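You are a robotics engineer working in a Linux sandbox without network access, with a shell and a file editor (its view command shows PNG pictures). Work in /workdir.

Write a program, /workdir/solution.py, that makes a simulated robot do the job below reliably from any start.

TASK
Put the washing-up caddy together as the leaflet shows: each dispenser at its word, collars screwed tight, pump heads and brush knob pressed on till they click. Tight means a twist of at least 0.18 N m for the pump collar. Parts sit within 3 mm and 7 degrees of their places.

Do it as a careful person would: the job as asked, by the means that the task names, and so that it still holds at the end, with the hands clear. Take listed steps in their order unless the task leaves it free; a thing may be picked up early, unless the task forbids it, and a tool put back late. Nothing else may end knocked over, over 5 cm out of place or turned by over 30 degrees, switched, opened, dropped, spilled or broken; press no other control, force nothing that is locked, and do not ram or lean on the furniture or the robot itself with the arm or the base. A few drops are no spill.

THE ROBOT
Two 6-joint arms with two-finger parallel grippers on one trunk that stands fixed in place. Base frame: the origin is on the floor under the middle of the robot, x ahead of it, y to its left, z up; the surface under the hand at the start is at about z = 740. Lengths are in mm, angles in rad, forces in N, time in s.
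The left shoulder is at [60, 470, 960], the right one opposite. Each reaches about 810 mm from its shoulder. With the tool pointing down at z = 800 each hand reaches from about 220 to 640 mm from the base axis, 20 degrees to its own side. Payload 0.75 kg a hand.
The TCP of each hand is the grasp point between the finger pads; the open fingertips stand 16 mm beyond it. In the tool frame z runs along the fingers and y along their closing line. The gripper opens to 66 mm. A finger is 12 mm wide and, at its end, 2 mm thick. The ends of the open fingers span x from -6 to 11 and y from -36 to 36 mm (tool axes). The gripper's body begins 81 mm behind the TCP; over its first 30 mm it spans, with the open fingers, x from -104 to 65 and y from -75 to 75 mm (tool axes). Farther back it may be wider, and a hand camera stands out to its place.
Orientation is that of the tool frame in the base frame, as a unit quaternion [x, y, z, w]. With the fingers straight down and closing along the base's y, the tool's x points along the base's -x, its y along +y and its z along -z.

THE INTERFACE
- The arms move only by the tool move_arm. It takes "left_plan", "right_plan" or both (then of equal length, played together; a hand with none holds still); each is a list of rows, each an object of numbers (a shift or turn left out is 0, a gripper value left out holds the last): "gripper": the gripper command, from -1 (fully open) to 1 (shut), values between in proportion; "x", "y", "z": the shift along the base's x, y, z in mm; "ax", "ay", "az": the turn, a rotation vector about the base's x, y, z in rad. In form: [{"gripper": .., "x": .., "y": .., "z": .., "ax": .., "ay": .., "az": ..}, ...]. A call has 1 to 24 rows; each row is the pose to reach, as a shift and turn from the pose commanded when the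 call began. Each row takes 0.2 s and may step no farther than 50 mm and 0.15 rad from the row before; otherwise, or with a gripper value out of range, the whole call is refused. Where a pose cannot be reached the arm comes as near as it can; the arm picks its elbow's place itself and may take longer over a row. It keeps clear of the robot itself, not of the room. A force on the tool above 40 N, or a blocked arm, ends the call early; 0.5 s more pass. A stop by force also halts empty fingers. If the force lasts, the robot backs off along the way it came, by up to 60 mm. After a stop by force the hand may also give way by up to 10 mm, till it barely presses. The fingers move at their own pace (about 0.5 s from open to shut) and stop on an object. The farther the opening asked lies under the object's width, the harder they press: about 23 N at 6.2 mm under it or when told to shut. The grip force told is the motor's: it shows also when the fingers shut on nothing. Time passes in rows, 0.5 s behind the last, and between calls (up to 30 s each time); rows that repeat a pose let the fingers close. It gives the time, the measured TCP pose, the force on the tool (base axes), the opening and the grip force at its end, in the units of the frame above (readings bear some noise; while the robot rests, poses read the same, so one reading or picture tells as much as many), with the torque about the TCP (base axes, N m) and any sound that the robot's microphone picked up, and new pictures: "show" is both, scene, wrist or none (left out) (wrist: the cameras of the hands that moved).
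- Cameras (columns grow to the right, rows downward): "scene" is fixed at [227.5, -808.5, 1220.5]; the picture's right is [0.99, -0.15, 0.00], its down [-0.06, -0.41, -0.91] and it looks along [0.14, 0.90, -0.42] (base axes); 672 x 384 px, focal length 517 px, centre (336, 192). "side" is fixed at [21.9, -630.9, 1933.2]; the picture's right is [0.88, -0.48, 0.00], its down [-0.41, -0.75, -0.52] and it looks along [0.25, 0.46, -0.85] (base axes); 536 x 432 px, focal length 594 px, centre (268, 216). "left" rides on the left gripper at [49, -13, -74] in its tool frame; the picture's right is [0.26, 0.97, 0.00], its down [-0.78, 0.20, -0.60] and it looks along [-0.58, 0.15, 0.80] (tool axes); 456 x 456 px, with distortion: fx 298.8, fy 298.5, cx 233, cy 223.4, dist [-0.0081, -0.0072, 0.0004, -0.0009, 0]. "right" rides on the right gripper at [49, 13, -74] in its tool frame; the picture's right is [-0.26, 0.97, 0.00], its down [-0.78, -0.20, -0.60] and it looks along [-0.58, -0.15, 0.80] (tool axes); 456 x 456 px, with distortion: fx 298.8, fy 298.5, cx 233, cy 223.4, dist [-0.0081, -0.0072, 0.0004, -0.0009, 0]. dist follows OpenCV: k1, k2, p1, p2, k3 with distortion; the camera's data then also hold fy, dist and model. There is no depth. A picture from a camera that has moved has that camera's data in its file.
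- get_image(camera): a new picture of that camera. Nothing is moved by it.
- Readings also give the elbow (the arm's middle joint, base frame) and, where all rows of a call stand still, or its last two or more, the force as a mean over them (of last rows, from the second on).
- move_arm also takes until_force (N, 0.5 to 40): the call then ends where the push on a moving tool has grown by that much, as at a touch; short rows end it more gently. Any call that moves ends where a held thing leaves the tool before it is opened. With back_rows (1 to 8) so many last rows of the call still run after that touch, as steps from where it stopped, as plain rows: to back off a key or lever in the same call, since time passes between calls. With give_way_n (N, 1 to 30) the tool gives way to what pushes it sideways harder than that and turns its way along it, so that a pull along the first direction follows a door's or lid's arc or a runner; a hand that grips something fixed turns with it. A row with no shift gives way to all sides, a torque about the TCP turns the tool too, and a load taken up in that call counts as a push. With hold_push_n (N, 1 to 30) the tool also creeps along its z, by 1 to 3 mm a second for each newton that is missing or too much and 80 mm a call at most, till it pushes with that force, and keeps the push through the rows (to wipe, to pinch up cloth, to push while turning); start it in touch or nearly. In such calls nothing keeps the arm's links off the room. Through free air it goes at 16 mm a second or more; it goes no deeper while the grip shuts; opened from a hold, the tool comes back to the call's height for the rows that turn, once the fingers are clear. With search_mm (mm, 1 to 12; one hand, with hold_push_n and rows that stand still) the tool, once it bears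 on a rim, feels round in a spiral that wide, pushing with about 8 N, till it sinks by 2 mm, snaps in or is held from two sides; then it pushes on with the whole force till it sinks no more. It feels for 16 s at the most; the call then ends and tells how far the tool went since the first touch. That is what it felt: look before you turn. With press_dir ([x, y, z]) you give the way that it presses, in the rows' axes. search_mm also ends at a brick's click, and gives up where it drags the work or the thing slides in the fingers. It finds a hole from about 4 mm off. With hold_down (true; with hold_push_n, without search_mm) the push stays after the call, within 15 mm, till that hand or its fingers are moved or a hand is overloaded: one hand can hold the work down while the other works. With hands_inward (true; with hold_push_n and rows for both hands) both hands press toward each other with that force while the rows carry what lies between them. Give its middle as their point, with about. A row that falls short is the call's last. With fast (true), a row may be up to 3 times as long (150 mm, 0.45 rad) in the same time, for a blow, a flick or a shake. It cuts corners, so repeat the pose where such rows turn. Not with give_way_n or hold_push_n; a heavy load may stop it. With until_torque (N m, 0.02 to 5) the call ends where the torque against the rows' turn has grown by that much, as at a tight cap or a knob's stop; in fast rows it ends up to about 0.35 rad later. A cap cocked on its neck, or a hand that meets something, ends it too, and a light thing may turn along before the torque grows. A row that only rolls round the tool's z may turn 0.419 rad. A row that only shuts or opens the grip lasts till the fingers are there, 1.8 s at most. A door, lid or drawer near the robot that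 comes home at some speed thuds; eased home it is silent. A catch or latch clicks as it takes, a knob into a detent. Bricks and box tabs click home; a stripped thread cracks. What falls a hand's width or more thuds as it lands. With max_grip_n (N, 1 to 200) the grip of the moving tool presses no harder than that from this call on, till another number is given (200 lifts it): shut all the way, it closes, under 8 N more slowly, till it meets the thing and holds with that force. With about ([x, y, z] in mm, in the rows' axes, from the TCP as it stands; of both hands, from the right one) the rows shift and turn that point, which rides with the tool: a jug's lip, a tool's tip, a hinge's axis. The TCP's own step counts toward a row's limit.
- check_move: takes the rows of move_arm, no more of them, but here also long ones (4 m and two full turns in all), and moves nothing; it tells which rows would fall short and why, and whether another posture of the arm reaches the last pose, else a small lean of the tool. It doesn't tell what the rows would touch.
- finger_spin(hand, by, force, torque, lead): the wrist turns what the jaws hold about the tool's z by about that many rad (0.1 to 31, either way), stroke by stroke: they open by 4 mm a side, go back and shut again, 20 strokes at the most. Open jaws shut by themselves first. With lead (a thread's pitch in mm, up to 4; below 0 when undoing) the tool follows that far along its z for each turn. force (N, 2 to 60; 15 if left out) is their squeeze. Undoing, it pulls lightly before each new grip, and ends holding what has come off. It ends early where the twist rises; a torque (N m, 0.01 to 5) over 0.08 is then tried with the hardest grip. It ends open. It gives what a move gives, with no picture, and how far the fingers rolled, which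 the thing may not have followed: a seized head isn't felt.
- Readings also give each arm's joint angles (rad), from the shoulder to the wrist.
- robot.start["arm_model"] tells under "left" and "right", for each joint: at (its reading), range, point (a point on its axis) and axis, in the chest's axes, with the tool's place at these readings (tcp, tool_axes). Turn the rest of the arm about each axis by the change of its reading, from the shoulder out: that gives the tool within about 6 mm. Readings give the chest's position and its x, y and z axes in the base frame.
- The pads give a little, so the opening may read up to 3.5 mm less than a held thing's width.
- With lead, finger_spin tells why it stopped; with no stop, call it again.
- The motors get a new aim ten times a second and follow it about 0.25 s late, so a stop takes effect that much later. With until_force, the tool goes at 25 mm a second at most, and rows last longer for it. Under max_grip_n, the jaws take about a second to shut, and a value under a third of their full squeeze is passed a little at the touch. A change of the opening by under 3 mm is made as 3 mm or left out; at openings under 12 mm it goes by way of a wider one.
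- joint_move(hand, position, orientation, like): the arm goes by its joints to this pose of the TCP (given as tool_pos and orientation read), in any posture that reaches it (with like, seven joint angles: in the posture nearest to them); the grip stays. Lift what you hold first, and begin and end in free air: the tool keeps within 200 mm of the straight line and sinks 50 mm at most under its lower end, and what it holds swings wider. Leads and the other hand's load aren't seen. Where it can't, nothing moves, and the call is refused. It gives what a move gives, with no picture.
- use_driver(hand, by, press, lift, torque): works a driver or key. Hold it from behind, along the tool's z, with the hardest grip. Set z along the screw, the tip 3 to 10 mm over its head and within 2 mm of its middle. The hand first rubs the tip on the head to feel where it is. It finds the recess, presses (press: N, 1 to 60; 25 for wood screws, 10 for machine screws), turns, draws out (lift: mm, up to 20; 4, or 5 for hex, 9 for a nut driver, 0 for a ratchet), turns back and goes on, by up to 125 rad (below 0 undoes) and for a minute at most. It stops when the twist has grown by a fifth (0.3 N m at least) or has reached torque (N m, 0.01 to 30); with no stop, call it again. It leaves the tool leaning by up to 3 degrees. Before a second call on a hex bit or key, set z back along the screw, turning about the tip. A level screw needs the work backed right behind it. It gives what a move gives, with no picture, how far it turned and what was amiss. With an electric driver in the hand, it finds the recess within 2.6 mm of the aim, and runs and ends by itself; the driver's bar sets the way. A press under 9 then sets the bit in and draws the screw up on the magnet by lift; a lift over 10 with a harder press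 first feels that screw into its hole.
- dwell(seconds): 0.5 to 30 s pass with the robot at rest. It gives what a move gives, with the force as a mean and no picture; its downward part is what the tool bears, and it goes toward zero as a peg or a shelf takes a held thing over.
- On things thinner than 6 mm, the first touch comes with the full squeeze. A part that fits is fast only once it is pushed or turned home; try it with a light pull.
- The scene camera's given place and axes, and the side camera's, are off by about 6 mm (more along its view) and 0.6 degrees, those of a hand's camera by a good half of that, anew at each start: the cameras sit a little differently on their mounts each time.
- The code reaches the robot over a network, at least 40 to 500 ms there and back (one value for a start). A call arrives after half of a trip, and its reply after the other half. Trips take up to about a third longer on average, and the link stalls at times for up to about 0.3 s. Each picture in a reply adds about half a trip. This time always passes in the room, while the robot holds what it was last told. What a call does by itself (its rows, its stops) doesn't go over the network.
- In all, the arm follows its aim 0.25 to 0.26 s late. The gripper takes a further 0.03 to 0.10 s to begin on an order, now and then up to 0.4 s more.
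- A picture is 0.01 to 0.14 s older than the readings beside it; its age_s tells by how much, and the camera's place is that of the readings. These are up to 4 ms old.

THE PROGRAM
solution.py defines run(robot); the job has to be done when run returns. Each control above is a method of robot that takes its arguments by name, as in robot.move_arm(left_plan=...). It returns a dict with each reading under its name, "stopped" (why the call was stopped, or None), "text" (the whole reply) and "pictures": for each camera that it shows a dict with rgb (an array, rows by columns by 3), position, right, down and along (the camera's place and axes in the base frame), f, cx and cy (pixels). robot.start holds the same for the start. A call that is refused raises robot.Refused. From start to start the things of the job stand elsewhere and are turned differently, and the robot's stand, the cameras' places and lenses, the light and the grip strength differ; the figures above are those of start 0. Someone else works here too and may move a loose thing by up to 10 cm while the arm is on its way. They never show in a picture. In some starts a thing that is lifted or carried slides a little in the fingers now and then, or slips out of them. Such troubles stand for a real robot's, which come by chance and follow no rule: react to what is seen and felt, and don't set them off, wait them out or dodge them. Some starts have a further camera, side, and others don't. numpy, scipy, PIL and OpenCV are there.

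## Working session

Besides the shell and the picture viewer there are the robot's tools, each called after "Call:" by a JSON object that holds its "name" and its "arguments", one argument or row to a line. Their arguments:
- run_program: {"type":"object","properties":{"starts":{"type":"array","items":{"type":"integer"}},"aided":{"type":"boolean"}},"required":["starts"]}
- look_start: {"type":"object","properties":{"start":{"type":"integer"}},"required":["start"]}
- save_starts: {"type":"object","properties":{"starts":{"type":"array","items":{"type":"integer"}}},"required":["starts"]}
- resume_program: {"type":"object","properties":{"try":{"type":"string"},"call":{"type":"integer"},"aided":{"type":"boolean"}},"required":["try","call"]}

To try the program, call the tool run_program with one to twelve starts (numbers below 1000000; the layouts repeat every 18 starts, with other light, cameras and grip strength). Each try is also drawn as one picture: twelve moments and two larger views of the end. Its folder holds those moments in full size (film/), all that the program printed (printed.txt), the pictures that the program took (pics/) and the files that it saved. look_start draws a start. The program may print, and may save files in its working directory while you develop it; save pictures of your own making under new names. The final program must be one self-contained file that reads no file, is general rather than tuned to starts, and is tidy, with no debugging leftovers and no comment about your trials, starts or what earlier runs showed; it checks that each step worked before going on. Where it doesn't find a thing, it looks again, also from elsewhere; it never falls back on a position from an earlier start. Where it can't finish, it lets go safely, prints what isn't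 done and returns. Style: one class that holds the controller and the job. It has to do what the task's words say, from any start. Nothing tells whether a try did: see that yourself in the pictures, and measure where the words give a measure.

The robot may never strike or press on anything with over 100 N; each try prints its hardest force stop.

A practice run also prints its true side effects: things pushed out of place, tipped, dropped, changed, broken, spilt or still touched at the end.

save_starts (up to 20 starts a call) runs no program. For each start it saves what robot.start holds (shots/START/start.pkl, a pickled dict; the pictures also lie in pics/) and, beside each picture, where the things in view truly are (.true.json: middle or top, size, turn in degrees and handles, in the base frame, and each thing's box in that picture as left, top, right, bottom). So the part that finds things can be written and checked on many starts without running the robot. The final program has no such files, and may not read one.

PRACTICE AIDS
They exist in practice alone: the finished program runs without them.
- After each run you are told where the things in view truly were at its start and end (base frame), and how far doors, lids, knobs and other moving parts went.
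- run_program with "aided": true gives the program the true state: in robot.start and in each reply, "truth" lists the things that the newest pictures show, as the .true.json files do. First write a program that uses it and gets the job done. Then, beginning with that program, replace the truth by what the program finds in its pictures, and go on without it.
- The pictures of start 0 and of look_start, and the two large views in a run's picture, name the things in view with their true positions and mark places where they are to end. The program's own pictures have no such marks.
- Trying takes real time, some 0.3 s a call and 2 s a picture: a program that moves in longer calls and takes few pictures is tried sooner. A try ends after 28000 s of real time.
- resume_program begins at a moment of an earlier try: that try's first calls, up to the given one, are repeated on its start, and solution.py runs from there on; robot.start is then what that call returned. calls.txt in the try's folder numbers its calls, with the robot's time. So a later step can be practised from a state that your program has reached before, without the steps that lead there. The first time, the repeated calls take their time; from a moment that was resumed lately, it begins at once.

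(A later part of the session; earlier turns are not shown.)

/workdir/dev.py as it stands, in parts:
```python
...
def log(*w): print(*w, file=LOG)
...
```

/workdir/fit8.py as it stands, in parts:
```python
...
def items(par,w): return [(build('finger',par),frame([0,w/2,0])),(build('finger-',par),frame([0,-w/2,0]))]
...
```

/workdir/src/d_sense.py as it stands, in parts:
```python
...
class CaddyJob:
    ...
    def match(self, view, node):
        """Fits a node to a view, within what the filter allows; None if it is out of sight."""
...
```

Call:
{"name": "run_program", "arguments": {
  "starts": [48,49,50,51,52,53,54,55,56,57,58,59],
  "aided": true
}}

```text
start 48: the program ran to its end; ended at 1379 s after 689 calls; force stops 0; side effects: none; picture: runs/033_start48/film.png
truly, at the start (base frame, mm): caddy base middle [489.0, -7.0, 760.0], turned 90.0 degrees; dish soap dispenser middle [489.0, 304.0, 794.0], turned -121.0 degrees; soap pump middle [557.0, -217.0, 819.0], turned -75.0 degrees; hand soap dispenser middle [613.0, 159.0, 794.0], turned -90.0 degrees; soap pump middle [615.0, -202.0, 819.0], turned -75.0 degrees; drain grid middle [604.0, 258.0, 768.0], turned -132.0 degrees; pumice block middle [431.0, 183.0, 767.0], turned 129.0 degrees; laundry soap bar middle [430.0, -226.0, 767.0], turned -65.0 degrees; brush dish middle [369.0, -297.0, 752.0], turned -179.0 degrees; brush head middle [327.0, -164.0, 764.0], turned -177.0 degrees; pump collar middle [336.0, 109.0, 748.0], turned -57.0 degrees; pump head middle [304.0, -20.0, 750.0], turned 112.0 degrees; pump collar middle [385.0, 45.0, 748.0], turned 20.0 degrees; pump head middle [310.0, -103.0, 750.0], turned 99.0 degrees; brush knob middle [619.0, -3.0, 756.0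], turned 73.0 degrees; link tube middle [409.0, 471.0, 771.0], turned -90.0 degrees
truly, at the end (base frame, mm): caddy base middle [489.0, -7.0, 760.0], turned 90.0 degrees; dish soap dispenser middle [489.0, -115.0, 804.0], turned 179.0 degrees; soap pump middle [489.0, -49.0, 827.0], turned -51.0 degrees; hand soap dispenser middle [489.0, -49.0, 804.0], turned -90.0 degrees; soap pump middle [488.0, -116.0, 827.0], turned -75.0 degrees; drain grid middle [489.0, 26.0, 778.0], turned -90.0 degrees; pumice block middle [489.0, 7.0, 783.0], turned -91.0 degrees; laundry soap bar middle [488.0, 46.0, 783.0], turned 90.0 degrees; brush dish middle [490.0, 98.0, 762.0], turned -180.0 degrees; brush head middle [490.0, 97.0, 779.0], turned -148.0 degrees; pump collar middle [489.0, -49.0, 855.0], turned 95.0 degrees; pump head middle [500.0, -116.0, 895.0], turned 88.0 degrees; pump collar middle [489.0, -115.0, 855.0], turned 173.0 degrees; pump head middle [501.0, -49.0, 895.0], turned 90.0 degrees; brush knob middle [490.0, 97.0, 807.0], turned 43.0 degrees; plate hoop middle [480.0, -645.0, 793.0], turned -90.0 degrees
The caddy is put together.

start 49: the program ran to its end; ended at 1194 s after 670 calls; force stops 0; side effects: none; picture: runs/033_start49/film.png
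truly, at the start (base frame, mm): caddy base middle [496.0, 2.0, 760.0], turned -84.0 degrees; dish soap dispenser middle [438.0, 274.0, 794.0], turned -38.0 degrees; soap pump middle [520.0, -229.0, 819.0], turned -117.0 degrees; hand soap dispenser middle [604.0, 195.0, 794.0], turned 78.0 degrees; soap pump middle [573.0, -256.0, 819.0], turned -117.0 degrees; drain grid middle [337.0, 226.0, 768.0], turned 170.0 degrees; pumice block middle [678.0, 279.0, 767.0], turned -75.0 degrees; laundry soap bar middle [435.0, -218.0, 767.0], turned -180.0 degrees; brush dish middle [358.0, -199.0, 752.0], turned -118.0 degrees; brush head middle [358.0, -297.0, 764.0], turned -21.0 degrees; pump collar middle [373.0, 61.0, 748.0], turned -94.0 degrees; pump head middle [398.0, -93.0, 750.0], turned -7.0 degrees; pump collar middle [318.0, 27.0, 748.0], turned -126.0 degrees; pump head middle [310.0, -66.0, 750.0], turned 52.0 degrees; brush knob middle [617.0, 42.0, 756.0], turned 23.0 degrees; pump block middle [547.0, -242.0, 776.0], turned -117.0 degrees
truly, at the end (base frame, mm): caddy base middle [496.0, 2.0, 760.0], turned -84.0 degrees; dish soap dispenser middle [485.0, 110.0, 804.0], turned -84.0 degrees; soap pump middle [485.0, 110.0, 827.0], turned -45.0 degrees; hand soap dispenser middle [492.0, 45.0, 804.0], turned 96.0 degrees; soap pump middle [491.0, 45.0, 827.0], turned -143.0 degrees; drain grid middle [500.0, -31.0, 778.0], turned 96.0 degrees; pumice block middle [497.0, -12.0, 783.0], turned -85.0 degrees; laundry soap bar middle [500.0, -50.0, 783.0], turned -84.0 degrees; brush dish middle [508.0, -103.0, 762.0], turned -83.0 degrees; brush head middle [508.0, -102.0, 779.0], turned -34.0 degrees; pump collar middle [485.0, 110.0, 855.0],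 turned 82.0 degrees; pump head middle [473.0, 109.0, 895.0], turned -85.0 degrees; pump collar middle [492.0, 45.0, 855.0], turned 26.0 degrees; pump head middle [480.0, 44.0, 894.0], turned -84.0 degrees; brush knob middle [508.0, -102.0, 807.0], turned 28.0 degrees; plate hoop middle [480.0, -645.0, 793.0], turned -90.0 degrees
The caddy is put together.

start 50: the program ran to its end; ended at 1321 s after 669 calls; force stops 0; side effects: none; picture: runs/033_start50/film.png
truly, at the start (base frame, mm): caddy base middle [533.0, 60.0, 760.0], turned -90.0 degrees; dish soap dispenser middle [524.0, 378.0, 794.0], turned 97.0 degrees; soap pump middle [545.0, -202.0, 819.0], turned -97.0 degrees; hand soap dispenser middle [567.0, 271.0, 794.0], turned 152.0 degrees; soap pump middle [604.0, -209.0, 819.0], turned -97.0 degrees; drain grid middle [397.0, 391.0, 768.0], turned 73.0 degrees; pumice block middle [670.0, 408.0, 767.0], turned -87.0 degrees; laundry soap bar middle [638.0, 97.0, 767.0], turned 135.0 degrees; brush dish middle [399.0, -112.0, 752.0], turned 111.0 degrees; brush head middle [393.0, -215.0, 764.0], turned -9.0 degrees; pump collar middle [445.0, 257.0, 748.0], turned 175.0 degrees; pump head middle [407.0, 31.0, 750.0], turned -17.0 degrees; pump collar middle [350.0, 200.0, 748.0], turned -88.0 degrees; pump head middle [507.0, -128.0, 750.0], turned -100.0 degrees; brush knob middle [664.0, -97.0, 756.0], turned -113.0 degrees; pump block middle [575.0, -206.0, 776.0], turned -97.0 degrees
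truly, at the end (base frame, mm): caddy base middle [533.0, 60.0, 760.0], turned -90.0 degrees; dish soap dispenser middle [534.0, 168.0, 804.0], turned 90.0 degrees; soap pump middle [534.0, 167.0, 827.0], turned 99.0 degrees; hand soap dispenser middle [534.0, 103.0, 804.0], turned 90.0 degrees; soap pump middle [534.0, 103.0, 827.0], turned -27.0 degrees; drain grid middle [534.0, 27.0, 778.0], turned -90.0 degrees; pumice block middle [533.0, 47.0, 783.0], turned -90.0 degrees; laundry soap bar middle [533.0, 7.0, 783.0], turned 89.0 degrees; brush dish middle [534.0, -45.0, 762.0], turned -173.0 degrees; brush head middle [535.0, -45.0, 779.0], turned 80.0 degrees; pump collar middle [534.0, 103.0, 855.0], turned -78.0 degrees; pump head middle [522.0, 168.0, 895.0], turned -91.0 degrees; pump collar middle [534.0, 168.0, 855.0], turned 93.0 degrees; pump head middle [522.0, 104.0, 894.0], turned -91.0 degrees; brush knob middle [535.0, -45.0, 807.0], turned -119.0 degrees; plate hoop middle [530.0, -595.0, 793.0], turned -90.0 degrees
The caddy is put together.

start 51: the program ran to its end; ended at 1167 s after 691 calls; force stops 0; side effects: none; picture: runs/033_start51/film.png
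truly, at the start (base frame, mm): caddy base middle [483.0, 10.0, 760.0], turned -90.0 degrees; dish soap dispenser middle [620.0, 197.0, 794.0], turned -91.0 degrees; soap pump middle [525.0, -245.0, 819.0], turned -90.0 degrees; hand soap dispenser middle [506.0, 236.0, 794.0], turned -96.0 degrees; soap pump middle [585.0, -245.0, 819.0], turned -90.0 degrees; drain grid middle [370.0, 237.0, 768.0], turned -45.0 degrees; pumice block middle [668.0, 277.0, 767.0], turned 7.0 degrees; laundry soap bar middle [504.0, -312.0, 767.0], turned 66.0 degrees; brush dish middle [348.0, -176.0, 752.0], turned -176.0 degrees; brush head middle [415.0, -260.0, 764.0], turned -114.0 degrees; pump collar middle [326.0, 65.0, 748.0], turned -4.0 degrees; pump head middle [393.0, -88.0, 750.0], turned -162.0 degrees; pump collar middle [334.0, -26.0, 748.0], turned -61.0 degrees; pump head middle [567.0, -92.0, 750.0], turned 158.0 degrees; brush knob middle [623.0, -120.0, 756.0], turned -145.0 degrees; link tube middle [409.0, 471.0, 771.0], turned -90.0 degrees
truly, at the end (base frame, mm): caddy base middle [483.0, 10.0, 760.0], turned -90.0 degrees; dish soap dispenser middle [484.0, 118.0, 804.0], turned -90.0 degrees; soap pump middle [483.0, 53.0, 827.0], turned -132.0 degrees; hand soap dispenser middle [483.0, 53.0, 804.0], turned -90.0 degrees; soap pump middle [484.0, 118.0, 827.0], turned -122.0 degrees; drain grid middle [484.0, -23.0, 778.0], turned -90.0 degrees; pumice block middle [483.0, -3.0, 783.0], turned 89.0 degrees; laundry soap bar middle [481.0, -42.0, 783.0], turned -90.0 degrees; brush dish middle [483.0, -95.0, 762.0], turned -145.0 degrees; brush head middle [483.0, -96.0, 779.0], turned -83.0 degrees; pump collar middle [484.0, 118.0, 855.0],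 turned -179.0 degrees; pump head middle [472.0, 118.0, 894.0], turned -90.0 degrees; pump collar middle [483.0, 53.0, 855.0], turned 120.0 degrees; pump head middle [471.0, 53.0, 894.0], turned -91.0 degrees; brush knob middle [483.0, -96.0, 807.0], turned -99.0 degrees; plate hoop middle [480.0, -645.0, 793.0], turned -90.0 degrees
The caddy is put together.

start 52: the program ran to its end; ended at 1257 s after 731 calls; force stops 0; side effects: none; picture: runs/033_start52/film.png
truly, at the start (base frame, mm): caddy base middle [516.0, -42.0, 760.0], turned -91.0 degrees; dish soap dispenser middle [651.0, 167.0, 794.0], turned 73.0 degrees; soap pump middle [614.0, -282.0, 819.0], turned -119.0 degrees; hand soap dispenser middle [486.0, 176.0, 794.0], turned -57.0 degrees; soap pump middle [666.0, -311.0, 819.0], turned -119.0 degrees; drain grid middle [411.0, 276.0, 768.0], turned 177.0 degrees; pumice block middle [575.0, 269.0, 767.0], turned 150.0 degrees; laundry soap bar middle [645.0, -95.0, 767.0], turned -87.0 degrees; brush dish middle [458.0, -235.0, 752.0], turned 81.0 degrees; brush head middle [359.0, -241.0, 764.0], turned 1.0 degrees; pump collar middle [348.0, 105.0, 748.0], turned -5.0 degrees; pump head middle [419.0, -56.0, 750.0], turned 144.0 degrees; pump collar middle [431.0, 71.0, 748.0], turned -6.0 degrees; pump head middle [418.0, -142.0, 750.0], turned 28.0 degrees; brush knob middle [638.0, -191.0, 756.0], turned -40.0 degrees; link tube middle [459.0, 421.0, 771.0], turned -90.0 degrees
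truly, at the end (base frame, mm): caddy base middle [513.0, -43.0, 760.0], turned -93.0 degrees; dish soap dispenser middle [518.0, 65.0, 804.0], turned 87.0 degrees; soap pump middle [518.0, 65.0, 827.0], turned -167.0 degrees; hand soap dispenser middle [516.0, -2.0, 804.0], turned -93.0 degrees; soap pump middle [515.0, -1.0, 827.0], turned -124.0 degrees; drain grid middle [512.0, -76.0, 778.0], turned 87.0 degrees; pumice block middle [512.0, -57.0, 783.0], turned -94.0 degrees; laundry soap bar middle [510.0, -96.0, 783.0], turned -92.0 degrees; brush dish middle [508.0, -149.0, 762.0], turned 123.0 degrees; brush head middle [509.0, -149.0, 779.0], turned 12.0 degrees; pump collar middle [516.0, -2.0, 855.0], turned 123.0 degrees; pump head middle [503.0, -1.0, 894.0], turned -93.0 degrees; pump collar middle [518.0, 65.0, 855.0], turned 142.0 degrees; pump head middle [506.0, 66.0, 895.0], turned -93.0 degrees; brush knob middle [509.0, -149.0, 807.0], turned 46.0 degrees; plate hoop middle [530.0, -695.0, 793.0], turned -90.0 degrees
The caddy is put together.

start 53: the program ran to its end; ended at 1032 s after 585 calls; force stops 0; side effects: none; picture: runs/033_start53/film.png
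truly, at the start (base frame, mm): caddy base middle [461.0, 96.0, 760.0], turned -91.0 degrees; dish soap dispenser middle [553.0, 393.0, 794.0], turned 115.0 degrees; soap pump middle [528.0, -126.0, 819.0], turned -113.0 degrees; hand soap dispenser middle [577.0, 275.0, 794.0], turned 89.0 degrees; soap pump middle [583.0, -149.0, 819.0], turned -113.0 degrees; drain grid middle [390.0, 394.0, 768.0], turned -69.0 degrees; pumice block middle [577.0, 144.0, 767.0], turned -46.0 degrees; laundry soap bar middle [286.0, -205.0, 767.0], turned 4.0 degrees; brush dish middle [325.0, -77.0, 752.0], turned 49.0 degrees; brush head middle [432.0, -122.0, 764.0], turned 54.0 degrees; pump collar middle [494.0, 293.0, 748.0], turned 89.0 degrees; pump head middle [323.0, 73.0, 750.0], turned -33.0 degrees; pump collar middle [317.0, 187.0, 748.0], turned -174.0 degrees; pump head middle [334.0, -1.0, 750.0], turned -122.0 degrees; brush knob middle [600.0, 73.0, 756.0], turned -149.0 degrees; filter spout middle [546.0, 576.0, 812.0], turned -90.0 degrees
truly, at the end (base frame, mm): caddy base middle [461.0, 96.0, 760.0], turned -91.0 degrees; dish soap dispenser middle [463.0, 204.0, 804.0], turned 88.0 degrees; soap pump middle [463.0, 204.0, 827.0], turned -16.0 degrees; hand soap dispenser middle [461.0, 138.0, 804.0], turned 89.0 degrees; soap pump middle [461.0, 139.0, 827.0], turned -142.0 degrees; drain grid middle [461.0, 62.0, 778.0], turned -91.0 degrees; pumice block middle [460.0, 82.0, 783.0], turned 89.0 degrees; laundry soap bar middle [460.0, 44.0, 783.0], turned 89.0 degrees; brush dish middle [459.0, -9.0, 762.0], turned 19.0 degrees; brush head middle [458.0, -10.0, 779.0], turned 69.0 degrees; pump collar middle [461.0, 138.0, 855.0], turned -88.0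 degrees; pump head middle [449.0, 140.0, 894.0], turned -93.0 degrees; pump collar middle [463.0, 204.0, 855.0], turned 7.0 degrees; pump head middle [451.0, 205.0, 894.0], turned -93.0 degrees; brush knob middle [458.0, -10.0, 807.0], turned -159.0 degrees; plate hoop middle [480.0, -585.0, 793.0], turned -90.0 degrees
The caddy is put together.

start 54: the program ran to its end; ended at 1154 s after 663 calls; force stops 0; side effects: none; picture: runs/033_start54/film.png
truly, at the start (base frame, mm): caddy base middle [502.0, 9.0, 760.0], turned -86.0 degrees; dish soap dispenser middle [417.0, 367.0, 794.0], turned -117.0 degrees; soap pump middle [520.0, -213.0, 819.0], turned -97.0 degrees; hand soap dispenser middle [321.0, 163.0, 794.0], turned -7.0 degrees; soap pump middle [580.0, -220.0, 819.0], turned -97.0 degrees; drain grid middle [622.0, 303.0, 768.0], turned 131.0 degrees; pumice block middle [385.0, 247.0, 767.0], turned 45.0 degrees; laundry soap bar middle [422.0, -279.0, 767.0], turned 87.0 degrees; brush dish middle [384.0, -178.0, 752.0], turned -21.0 degrees; brush head middle [311.0, -288.0, 764.0], turned -139.0 degrees; pump collar middle [409.0, -14.0, 748.0], turned -70.0 degrees; pump head middle [309.0, 3.0, 750.0], turned 125.0 degrees; pump collar middle [355.0, 88.0, 748.0], turned -33.0 degrees; pump head middle [358.0, -108.0, 750.0], turned -72.0 degrees; brush knob middle [604.0, -117.0, 756.0], turned 68.0 degrees; pump block middle [550.0, -217.0, 776.0], turned -97.0 degrees
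truly, at the end (base frame, mm): caddy base middle [502.0, 9.0, 760.0], turned -86.0 degrees; dish soap dispenser middle [494.0, 117.0, 804.0], turned -176.0 degrees; soap pump middle [494.0, 117.0, 827.0], turned -129.0 degrees; hand soap dispenser middle [499.0, 51.0, 804.0], turned 4.0 degrees; soap pump middle [499.0, 51.0, 827.0], turned -14.0 degrees; drain grid middle [505.0, -24.0, 778.0], turned 94.0 degrees; pumice block middle [503.0, -5.0, 783.0], turned -87.0 degrees; laundry soap bar middle [506.0, -44.0, 783.0], turned -86.0 degrees; brush dish middle [509.0, -97.0, 762.0], turned 13.0 degrees; brush head middle [509.0, -97.0, 779.0], turned 105.0 degrees; pump collar middle [494.0, 117.0, 855.0], turned 87.0 degrees; pump head middle [483.0, 116.0, 895.0], turned -86.0 degrees; pump collar middle [499.0, 51.0, 855.0], turned -134.0 degrees; pump head middle [487.0, 50.0, 894.0], turned -86.0 degrees; brush knob middle [509.0, -97.0, 807.0], turned 74.0 degrees; plate hoop middle [480.0, -645.0, 793.0], turned -90.0 degrees
The caddy is put together.

start 55: the program ran to its end; ended at 1190 s after 605 calls; force stops 0; side effects: none; picture: runs/033_start55/film.png
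truly, at the start (base frame, mm): caddy base middle [433.0, 110.0, 760.0], turned -90.0 degrees; dish soap dispenser middle [408.0, 480.0, 794.0], turned -128.0 degrees; soap pump middle [475.0, -186.0, 819.0], turned -85.0 degrees; hand soap dispenser middle [349.0, 366.0, 794.0], turned 68.0 degrees; soap pump middle [535.0, -181.0, 819.0], turned -85.0 degrees; drain grid middle [566.0, 195.0, 768.0], turned -85.0 degrees; pumice block middle [348.0, 108.0, 767.0], turned 3.0 degrees; laundry soap bar middle [547.0, -89.0, 767.0], turned -111.0 degrees; brush dish middle [302.0, -85.0, 752.0], turned -47.0 degrees; brush head middle [290.0, -174.0, 764.0], turned -172.0 degrees; pump collar middle [277.0, 317.0, 748.0], turned -32.0 degrees; pump head middle [287.0, 105.0, 750.0], turned 3.0 degrees; pump collar middle [276.0, 209.0, 748.0], turned 179.0 degrees; pump head middle [332.0, -10.0, 750.0], turned -114.0 degrees; brush knob middle [527.0, 38.0, 756.0], turned 69.0 degrees; filter spout middle [496.0, 576.0, 812.0], turned -90.0 degrees
truly, at the end (base frame, mm): caddy base middle [433.0, 110.0, 760.0], turned -90.0 degrees; dish soap dispenser middle [433.0, 218.0, 804.0], turned 179.0 degrees; soap pump middle [433.0, 152.0, 827.0], turned 6.0 degrees; hand soap dispenser middle [433.0, 152.0, 804.0], turned -1.0 degrees; soap pump middle [433.0, 217.0, 827.0], turned -150.0 degrees; drain grid middle [434.0, 77.0, 778.0], turned 90.0 degrees; pumice block middle [433.0, 96.0, 783.0], turned -90.0 degrees; laundry soap bar middle [433.0, 57.0, 783.0], turned -90.0 degrees; brush dish middle [434.0, 4.0, 762.0], turned -76.0 degrees; brush head middle [434.0, 4.0, 779.0], turned 129.0 degrees; pump collar middle [433.0, 218.0, 855.0], turned 152.0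 degrees; pump head middle [421.0, 153.0, 895.0], turned -93.0 degrees; pump collar middle [433.0, 152.0, 855.0], turned -13.0 degrees; pump head middle [422.0, 218.0, 894.0], turned -92.0 degrees; brush knob middle [434.0, 4.0, 807.0], turned 98.0 degrees; filter spout middle [496.0, 576.0, 812.0], turned -90.0 degrees
The caddy is put together.

start 56: the program ran to its end; ended at 1157 s after 652 calls; force stops 0; side effects: none; picture: runs/033_start56/film.png
truly, at the start (base frame, mm): caddy base middle [550.0, 278.0, 760.0], turned 89.0 degrees; dish soap dispenser middle [451.0, 337.0, 794.0], turned -103.0 degrees; soap pump middle [455.0, -170.0, 819.0], turned -97.0 degrees; hand soap dispenser middle [401.0, 238.0, 794.0], turned -108.0 degrees; soap pump middle [514.0, -178.0, 819.0], turned -97.0 degrees; drain grid middle [320.0, 337.0, 768.0], turned 122.0 degrees; pumice block middle [346.0, 145.0, 767.0], turned 135.0 degrees; laundry soap bar middle [432.0, -20.0, 767.0], turned -99.0 degrees; brush dish middle [292.0, -47.0, 752.0], turned -166.0 degrees; brush head middle [290.0, -232.0, 764.0], turned 124.0 degrees; pump collar middle [450.0, 157.0, 748.0], turned -117.0 degrees; pump head middle [291.0, 38.0, 750.0], turned -79.0 degrees; pump collar middle [386.0, 71.0, 748.0], turned -140.0 degrees; pump head middle [495.0, -99.0, 750.0], turned -46.0 degrees; brush knob middle [482.0, 71.0, 756.0], turned 148.0 degrees; pump block middle [484.0, -174.0, 776.0], turned -97.0 degrees
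truly, at the end (base frame, mm): caddy base middle [550.0, 278.0, 760.0], turned 89.0 degrees; dish soap dispenser middle [548.0, 170.0, 804.0], turned -90.0 degrees; soap pump middle [549.0, 170.0, 827.0], turned -2.0 degrees; hand soap dispenser middle [550.0, 235.0, 804.0], turned -91.0 degrees; soap pump middle [550.0, 235.0, 827.0], turned 145.0 degrees; drain grid middle [551.0, 312.0, 778.0], turned -91.0 degrees; pumice block middle [550.0, 292.0, 783.0], turned 90.0 degrees; laundry soap bar middle [550.0, 331.0, 783.0], turned -91.0 degrees; brush dish middle [552.0, 384.0, 762.0], turned 179.0 degrees; brush head middle [551.0, 383.0, 779.0], turned 138.0 degrees; pump collar middle [550.0, 235.0, 855.0], turned 68.0 degrees; pump head middle [561.0, 170.0, 894.0], turned 90.0 degrees; pump collar middle [548.0, 170.0, 855.0], turned 41.0 degrees; pump head middle [562.0, 235.0, 894.0], turned 89.0 degrees; brush knob middle [551.0, 383.0, 807.0], turned 163.0 degrees; filter spout middle [496.0, 526.0, 812.0], turned -90.0 degrees
The caddy is put together.

start 57: the program ran to its end; ended at 1232 s after 672 calls; force stops 0; side effects: none; picture: runs/033_start57/film.png
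truly, at the start (base frame, mm): caddy base middle [483.0, -90.0, 760.0], turned -90.0 degrees; dish soap dispenser middle [565.0, 224.0, 794.0], turned 16.0 degrees; soap pump middle [446.0, -373.0, 819.0], turned -73.0 degrees; hand soap dispenser middle [594.0, 131.0, 794.0], turned 32.0 degrees; soap pump middle [503.0, -356.0, 819.0], turned -73.0 degrees; drain grid middle [349.0, 170.0, 768.0], turned -163.0 degrees; pumice block middle [615.0, -71.0, 767.0], turned -158.0 degrees; laundry soap bar middle [597.0, -307.0, 767.0], turned 67.0 degrees; brush dish middle [326.0, -244.0, 752.0], turned -126.0 degrees; brush head middle [353.0, -367.0, 764.0], turned 85.0 degrees; pump collar middle [369.0, 26.0, 748.0], turned 18.0 degrees; pump head middle [388.0, -98.0, 750.0], turned -48.0 degrees; pump collar middle [329.0, -63.0, 748.0], turned -18.0 degrees; pump head middle [300.0, -121.0, 750.0], turned -75.0 degrees; brush knob middle [595.0, -218.0, 756.0], turned 102.0 degrees; pump block middle [475.0, -365.0, 776.0], turned -73.0 degrees
truly, at the end (base frame, mm): caddy base middle [482.0, -90.0, 760.0], turned -90.0 degrees; dish soap dispenser middle [483.0, 18.0, 804.0], turned 0.0 degrees; soap pump middle [482.0, -48.0, 827.0], turned -89.0 degrees; hand soap dispenser middle [482.0, -48.0, 804.0], turned -1.0 degrees; soap pump middle [483.0, 18.0, 827.0], turned -118.0 degrees; drain grid middle [482.0, -123.0, 778.0], turned -90.0 degrees; pumice block middle [481.0, -103.0, 783.0], turned 91.0 degrees; laundry soap bar middle [483.0, -143.0, 783.0], turned 90.0 degrees; brush dish middle [482.0, -196.0, 762.0], turned -95.0 degrees; brush head middle [482.0, -196.0, 779.0], turned 131.0 degrees; pump collar middle [483.0, 18.0, 855.0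], turned 152.0 degrees; pump head middle [471.0, 18.0, 895.0], turned -89.0 degrees; pump collar middle [482.0, -48.0, 855.0], turned 89.0 degrees; pump head middle [470.0, -48.0, 894.0], turned -91.0 degrees; brush knob middle [482.0, -196.0, 807.0], turned 104.0 degrees; plate hoop middle [480.0, -745.0, 793.0], turned -90.0 degrees
The caddy is put together.

start 58: the program ran to its end; ended at 1238 s after 739 calls; force stops 0; side effects: none; picture: runs/033_start58/film.png
truly, at the start (base frame, mm): caddy base middle [518.0, -28.0, 760.0], turned -93.0 degrees; dish soap dispenser middle [503.0, 296.0, 794.0], turned 21.0 degrees; soap pump middle [494.0, -334.0, 819.0], turned -87.0 degrees; hand soap dispenser middle [489.0, 209.0, 794.0], turned 178.0 degrees; soap pump middle [554.0, -330.0, 819.0], turned -87.0 degrees; drain grid middle [337.0, 263.0, 768.0], turned -87.0 degrees; pumice block middle [408.0, 175.0, 767.0], turned -120.0 degrees; laundry soap bar middle [638.0, -339.0, 767.0], turned -158.0 degrees; brush dish middle [419.0, -222.0, 752.0], turned 109.0 degrees; brush head middle [389.0, -303.0, 764.0], turned -22.0 degrees; pump collar middle [380.0, 43.0, 748.0], turned 18.0 degrees; pump head middle [425.0, -119.0, 750.0], turned -165.0 degrees; pump collar middle [363.0, -37.0, 748.0], turned 89.0 degrees; pump head middle [303.0, -179.0, 750.0], turned 93.0 degrees; brush knob middle [538.0, -215.0, 756.0], turned 136.0 degrees; link tube middle [409.0, 422.0, 771.0], turned -90.0 degrees
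truly, at the end (base frame, mm): caddy base middle [518.0, -28.0, 760.0], turned -94.0 degrees; dish soap dispenser middle [525.0, 79.0, 804.0], turned -4.0 degrees; soap pump middle [521.0, 14.0, 827.0], turned 21.0 degrees; hand soap dispenser middle [521.0, 14.0, 804.0], turned 176.0 degrees; soap pump middle [525.0, 80.0, 827.0], turned -122.0 degrees; drain grid middle [515.0, -62.0, 778.0], turned -94.0 degrees; pumice block middle [517.0, -43.0, 783.0], turned 86.0 degrees; laundry soap bar middle [513.0, -81.0, 783.0], turned -93.0 degrees; brush dish middle [512.0, -133.0, 762.0], turned 151.0 degrees; brush head middle [513.0, -133.0, 779.0], turned 5.0 degrees; pump collar middle [525.0, 79.0, 855.0], turned 167.0 degrees; pump head middle [513.0, 80.0, 894.0], turned -94.0 degrees; pump collar middle [521.0, 14.0, 855.0], turned -127.0 degrees; pump head middle [509.0, 15.0, 894.0], turned -95.0 degrees; brush knob middle [513.0, -133.0, 807.0], turned 163.0 degrees; plate hoop middle [480.0, -695.0, 793.0], turned -90.0 degrees
The caddy is put together.

start 59: the program ran to its end; ended at 1143 s after 643 calls; force stops 0; side effects: none; picture: runs/033_start59/film.png
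truly, at the start (base frame, mm): caddy base middle [429.0, -59.0, 760.0], turned 83.0 degrees; dish soap dispenser middle [361.0, 150.0, 794.0], turned -79.0 degrees; soap pump middle [421.0, -263.0, 819.0], turned -112.0 degrees; hand soap dispenser middle [549.0, 149.0, 794.0], turned 152.0 degrees; soap pump middle [477.0, -286.0, 819.0], turned -112.0 degrees; drain grid middle [432.0, 311.0, 768.0], turned -35.0 degrees; pumice block middle [592.0, 240.0, 767.0], turned 150.0 degrees; laundry soap bar middle [560.0, -91.0, 767.0], turned -26.0 degrees; brush dish middle [284.0, -318.0, 752.0], turned 44.0 degrees; brush head middle [371.0, -368.0, 764.0], turned 12.0 degrees; pump collar middle [301.0, 70.0, 748.0], turned 10.0 degrees; pump head middle [297.0, -86.0, 750.0], turned 107.0 degrees; pump collar middle [296.0, 13.0, 748.0], turned -100.0 degrees; pump head middle [297.0, -174.0, 750.0], turned 60.0 degrees; brush knob middle [549.0, -205.0, 756.0], turned -176.0 degrees; pump block middle [449.0, -274.0, 776.0], turned -112.0 degrees
truly, at the end (base frame, mm): caddy base middle [427.0, -58.0, 760.0], turned 84.0 degrees; dish soap dispenser middle [416.0, -166.0, 804.0], turned 174.0 degrees; soap pump middle [416.0, -165.0, 827.0], turned -97.0 degrees; hand soap dispenser middle [423.0, -101.0, 804.0], turned 174.0 degrees; soap pump middle [423.0, -100.0, 827.0], turned -79.0 degrees; drain grid middle [431.0, -25.0, 778.0], turned -96.0 degrees; pumice block middle [429.0, -45.0, 783.0], turned 85.0 degrees; laundry soap bar middle [433.0, -6.0, 783.0], turned -96.0 degrees; brush dish middle [438.0, 46.0, 762.0], turned 67.0 degrees; brush head middle [438.0, 45.0, 779.0], turned -26.0 degrees; pump collar middle [423.0, -101.0, 855.0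], turned 171.0 degrees; pump head middle [435.0, -102.0, 895.0], turned 83.0 degrees; pump collar middle [416.0, -166.0, 855.0], turned 47.0 degrees; pump head middle [428.0, -167.0, 894.0], turned 83.0 degrees; brush knob middle [438.0, 45.0, 807.0], turned -112.0 degrees; filter spout middle [496.0, 426.0, 812.0], turned -90.0 degrees
The caddy is put together.
```

```bash
cd /workdir && grep -n "MISHAP" runs/033_*/log.txt | cut -c1-150; python - <<'E'
import re,glob,collections
S=collections.defaultdict(list)
for f in sorted(glob.glob('/workdir/runs/03[23]_*/log.txt')):
    st=[];out=f.split('/')[-2]
    for l in open(f):
        if l.startswith('  stroke'): w=l.split(); st.append((int(w[2]),float(w[3])))
        if l.startswith('  screwed'):
            import numpy as np
            free=np.median([t for a,t in st[:max(len(st)//2,1)]])
            out+=f' | free {free:.2f} end@{st[-1][0]} '+' '.join(f'{t:.2f}' for a,t in st[-6:])+' z'+l.split(']')[0].split()[-1]; st=[]
    print(out)
for f in sorted(glob.glob('/workdir/runs/033_*/log.txt')):
    cur=None;n=0;mx=0
    for l in open(f):
        if l.startswith('  entered'): n+=1; mx=max(mx,int(l.split()[1]))
        m=re.match(r'== (.*) call',l)
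        if m: S[m[1]].append(f'{n}/{mx}'); n=0; mx=0
for k,v in S.items(): print(f'{k:18s}',' '.join(f'{x:>6s}' for x in v))
E
```

```text
runs/033_start52/log.txt:465:MISHAP the first head is not where it was
runs/033_start54/log.txt:284:MISHAP the second collar is not where it was
runs/033_start55/log.txt:437:MISHAP the second head is not where it was
runs/033_start56/log.txt:476:MISHAP the second pump is not where it was
runs/033_start57/log.txt:96:MISHAP the HANDS dispenser does not go down
runs/033_start58/log.txt:469:MISHAP the first head is not where it was
032_start36 | free 0.07 end@919 0.06 0.05 0.04 0.18 0.23 0.37 z-10.31 | free 0.06 end@929 0.14 0.09 0.11 0.13 0.29 0.35 z-10.95
032_start37 | free 0.04 end@917 0.03 0.01 0.00 0.06 0.24 0.33 z-11.15 | free 0.04 end@923 0.00 0.04 0.05 0.15 0.32 0.33 z-11.33
032_start38 | free 0.12 end@926 0.04 0.05 0.09 0.15 0.29 0.41 z-10.9 | free 0.04 end@917 0.07 0.09 0.04 0.09 0.21 0.34 z-11.18
032_start39 | free 0.06 end@934 -0.02 0.01 0.06 0.13 0.21 0.32 z-11.42 | free 0.10 end@926 0.03 -0.01 0.09 0.21 0.27 0.44 z-11.28
032_start40 | free 0.06 end@926 0.01 0.03 0.09 0.21 0.27 0.46 z-10.69 | free 0.03 end@940 0.03 0.12 0.10 0.23 0.21 0.29 z-11.32
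032_start41 | free 0.06 end@917 0.05 0.11 0.10 0.16 0.23 0.31 z-10.58 | free 0.06 end@923 0.11 0.07 0.09 0.16 0.26 0.34 z-11.13
032_start42 | free 0.05 end@926 -0.01 0.03 0.14 0.22 0.26 0.26 z-10.91 | free 0.08 end@923 0.08 0.12 0.01 0.09 0.19 0.32 z-11.05
032_start43 | free 0.04 end@917 0.01 0.07 0.05 0.10 0.21 0.32 z-10.4 | free 0.08 end@920 0.02 -0.01 -0.00 0.08 0.21 0.33 z-10.48
032_start44 | free 0.04 end@917 0.07 0.04 0.04 0.16 0.22 0.37 z-10.88 | free 0.09 end@926 0.05 0.01 0.07 0.15 0.31 0.35 z-10.68
032_start45 | free 0.07 end@919 0.06 -0.02 0.02 0.12 0.22 0.35 z-10.34 | free 0.05 end@929 -0.02 0.06 0.08 0.17 0.26 0.40 z-11.36
032_start46 | free 0.04 end@923 0.07 0.09 0.08 0.19 0.27 0.44 z-10.53 | free 0.07 end@934 -0.01 0.11 0.18 0.23 0.23 0.34 z-11.21
032_start47 | free 0.06 end@946 0.11 0.25 0.16 0.27 0.28 0.38 z-10.39 | free 0.07 end@937 0.05 0.16 0.17 0.16 0.30 0.38 z-11.11
033_start48 | free 0.04 end@929 0.08 0.08 0.14 0.29 0.22 0.34 z-10.88 | free 0.07 end@934 -0.05 0.05 0.11 0.17 0.23 0.35 z-11.15
033_start49 | free 0.04 end@923 0.04 0.06 0.11 0.23 0.27 0.34 z-11.35 | free 0.04 end@934 -0.01 0.03 0.21 0.16 0.23 0.33 z-11.47
033_start50 | free 0.07 end@923 0.05 0.00 0.05 0.18 0.31 0.39 z-11.1 | free 0.08 end@926 0.03 0.07 0.09 0.14 0.22 0.34 z-11.17
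033_start51 | free 0.04 end@917 0.06 0.02 0.03 0.12 0.20 0.37 z-10.87 | free 0.07 end@926 -0.05 0.04 0.07 0.15 0.30 0.34 z-10.94
033_start52 | free 0.05 end@932 0.08 0.10 0.14 0.19 0.30 0.33 z-11.31 | free 0.03 end@980 0.25 0.21 0.15 0.24 0.29 0.28 z-11.03
033_start53 | free 0.05 end@923 0.07 0.04 0.04 0.12 0.36 0.38 z-10.85 | free 0.04 end@917 0.07 0.08 0.08 0.14 0.25 0.35 z-11.09
033_start54 | free 0.07 end@925 0.07 0.08 0.11 0.17 0.30 0.38 z-10.48 | free 0.09 end@934 -0.03 0.02 0.05 0.18 0.21 0.30 z-11.34
033_start55 | free 0.04 end@917 -0.02 0.02 -0.02 0.14 0.21 0.33 z-10.69 | free 0.04 end@923 0.07 0.10 0.16 0.14 0.34 0.33 z-11.1
033_start56 | free 0.07 end@932 0.05 0.09 0.17 0.28 0.22 0.30 z-10.66 | free 0.04 end@923 0.02 0.09 0.11 0.18 0.34 0.21 z-11.1
033_start57 | free 0.04 end@946 0.14 0.21 0.22 0.14 0.22 0.32 z-11.1 | free 0.06 end@932 0.03 0.03 0.17 0.26 0.27 0.24 z-10.48
033_start58 | free 0.08 end@926 0.03 0.03 0.07 0.14 0.24 0.36 z-11.25 | free 0.07 end@934 0.08 0.04 0.12 0.09 0.20 0.37 z-11.02
033_start59 | free 0.09 end@923 0.07 0.03 0.13 0.17 0.23 0.36 z-10.75 | free 0.04 end@917 0.10 0.06 0.04 0.08 0.29 0.37 z-10.98
survey                0/0    0/0    0/0    0/0    0/0    0/0    0/0    0/0    0/0    0/0    0/0    0/0
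room                  0/0    0/0    0/0    0/0    0/0    0/0    0/0    0/0    0/0    0/0    0/0    0/0
DISH dispenser        1/0    1/0    1/0    1/0    1/0    1/0    1/0    1/0    1/0    1/0    1/0    1/0
HANDS dispenser       2/0    1/0    2/0    1/0    1/0    1/0    1/0    1/0    1/0    3/0    2/0    1/0
first pump            3/0    2/0    2/0    3/0    4/0    2/0    2/0    2/0    3/0    2/0    2/0    6/0
second pump           3/0    2/0    3/0    2/0    3/0    2/0    3/0    2/0    2/0    3/0    2/0    2/0
first collar          2/0    4/0    4/0    2/0    3/0    2/0    2/0    2/0    2/0    3/0    2/0    2/0
second collar         3/0    2/0    2/0    2/0    2/0    2/0    2/0    2/0    2/0    2/0    2/0    2/0
first head            1/0    2/0    3/0    3/0    3/0    2/0    3/0    2/0    1/0    2/0    2/0    2/0
second head           3/0    3/0    3/0    3/0    3/0    2/0    2/0    2/0    2/0    1/0    2/0    1/0
grid                  1/0    1/0    1/0    1/0    1/0    1/0    1/0    1/0    1/0    1/0    1/0    1/0
pumice                3/0    5/0    3/0    8/0    3/0    3/0    4/0    3/0    6/1    3/0    3/0    3/0
soap                  4/0    3/0    3/0    5/0    3/0    3/0    4/0    5/0    3/0    3/0    3/0    4/0
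dish                  1/0    2/0    1/0    1/0    2/0    1/0    1/0    1/0    1/0    2/0    1/0    3/0
brush                 1/0    1/0    1/0    1/0    1/0    1/0    1/0    1/0    1/0    1/0    1/0    1/0
knob                  1/0    1/0    1/0    1/0    1/0    2/0    2/0    1/0    1/0    1/0    1/0    2/0
inspect               0/0    0/0    0/0    0/0    0/0    0/0    0/0    0/0    0/0    0/0    0/0    0/0
```

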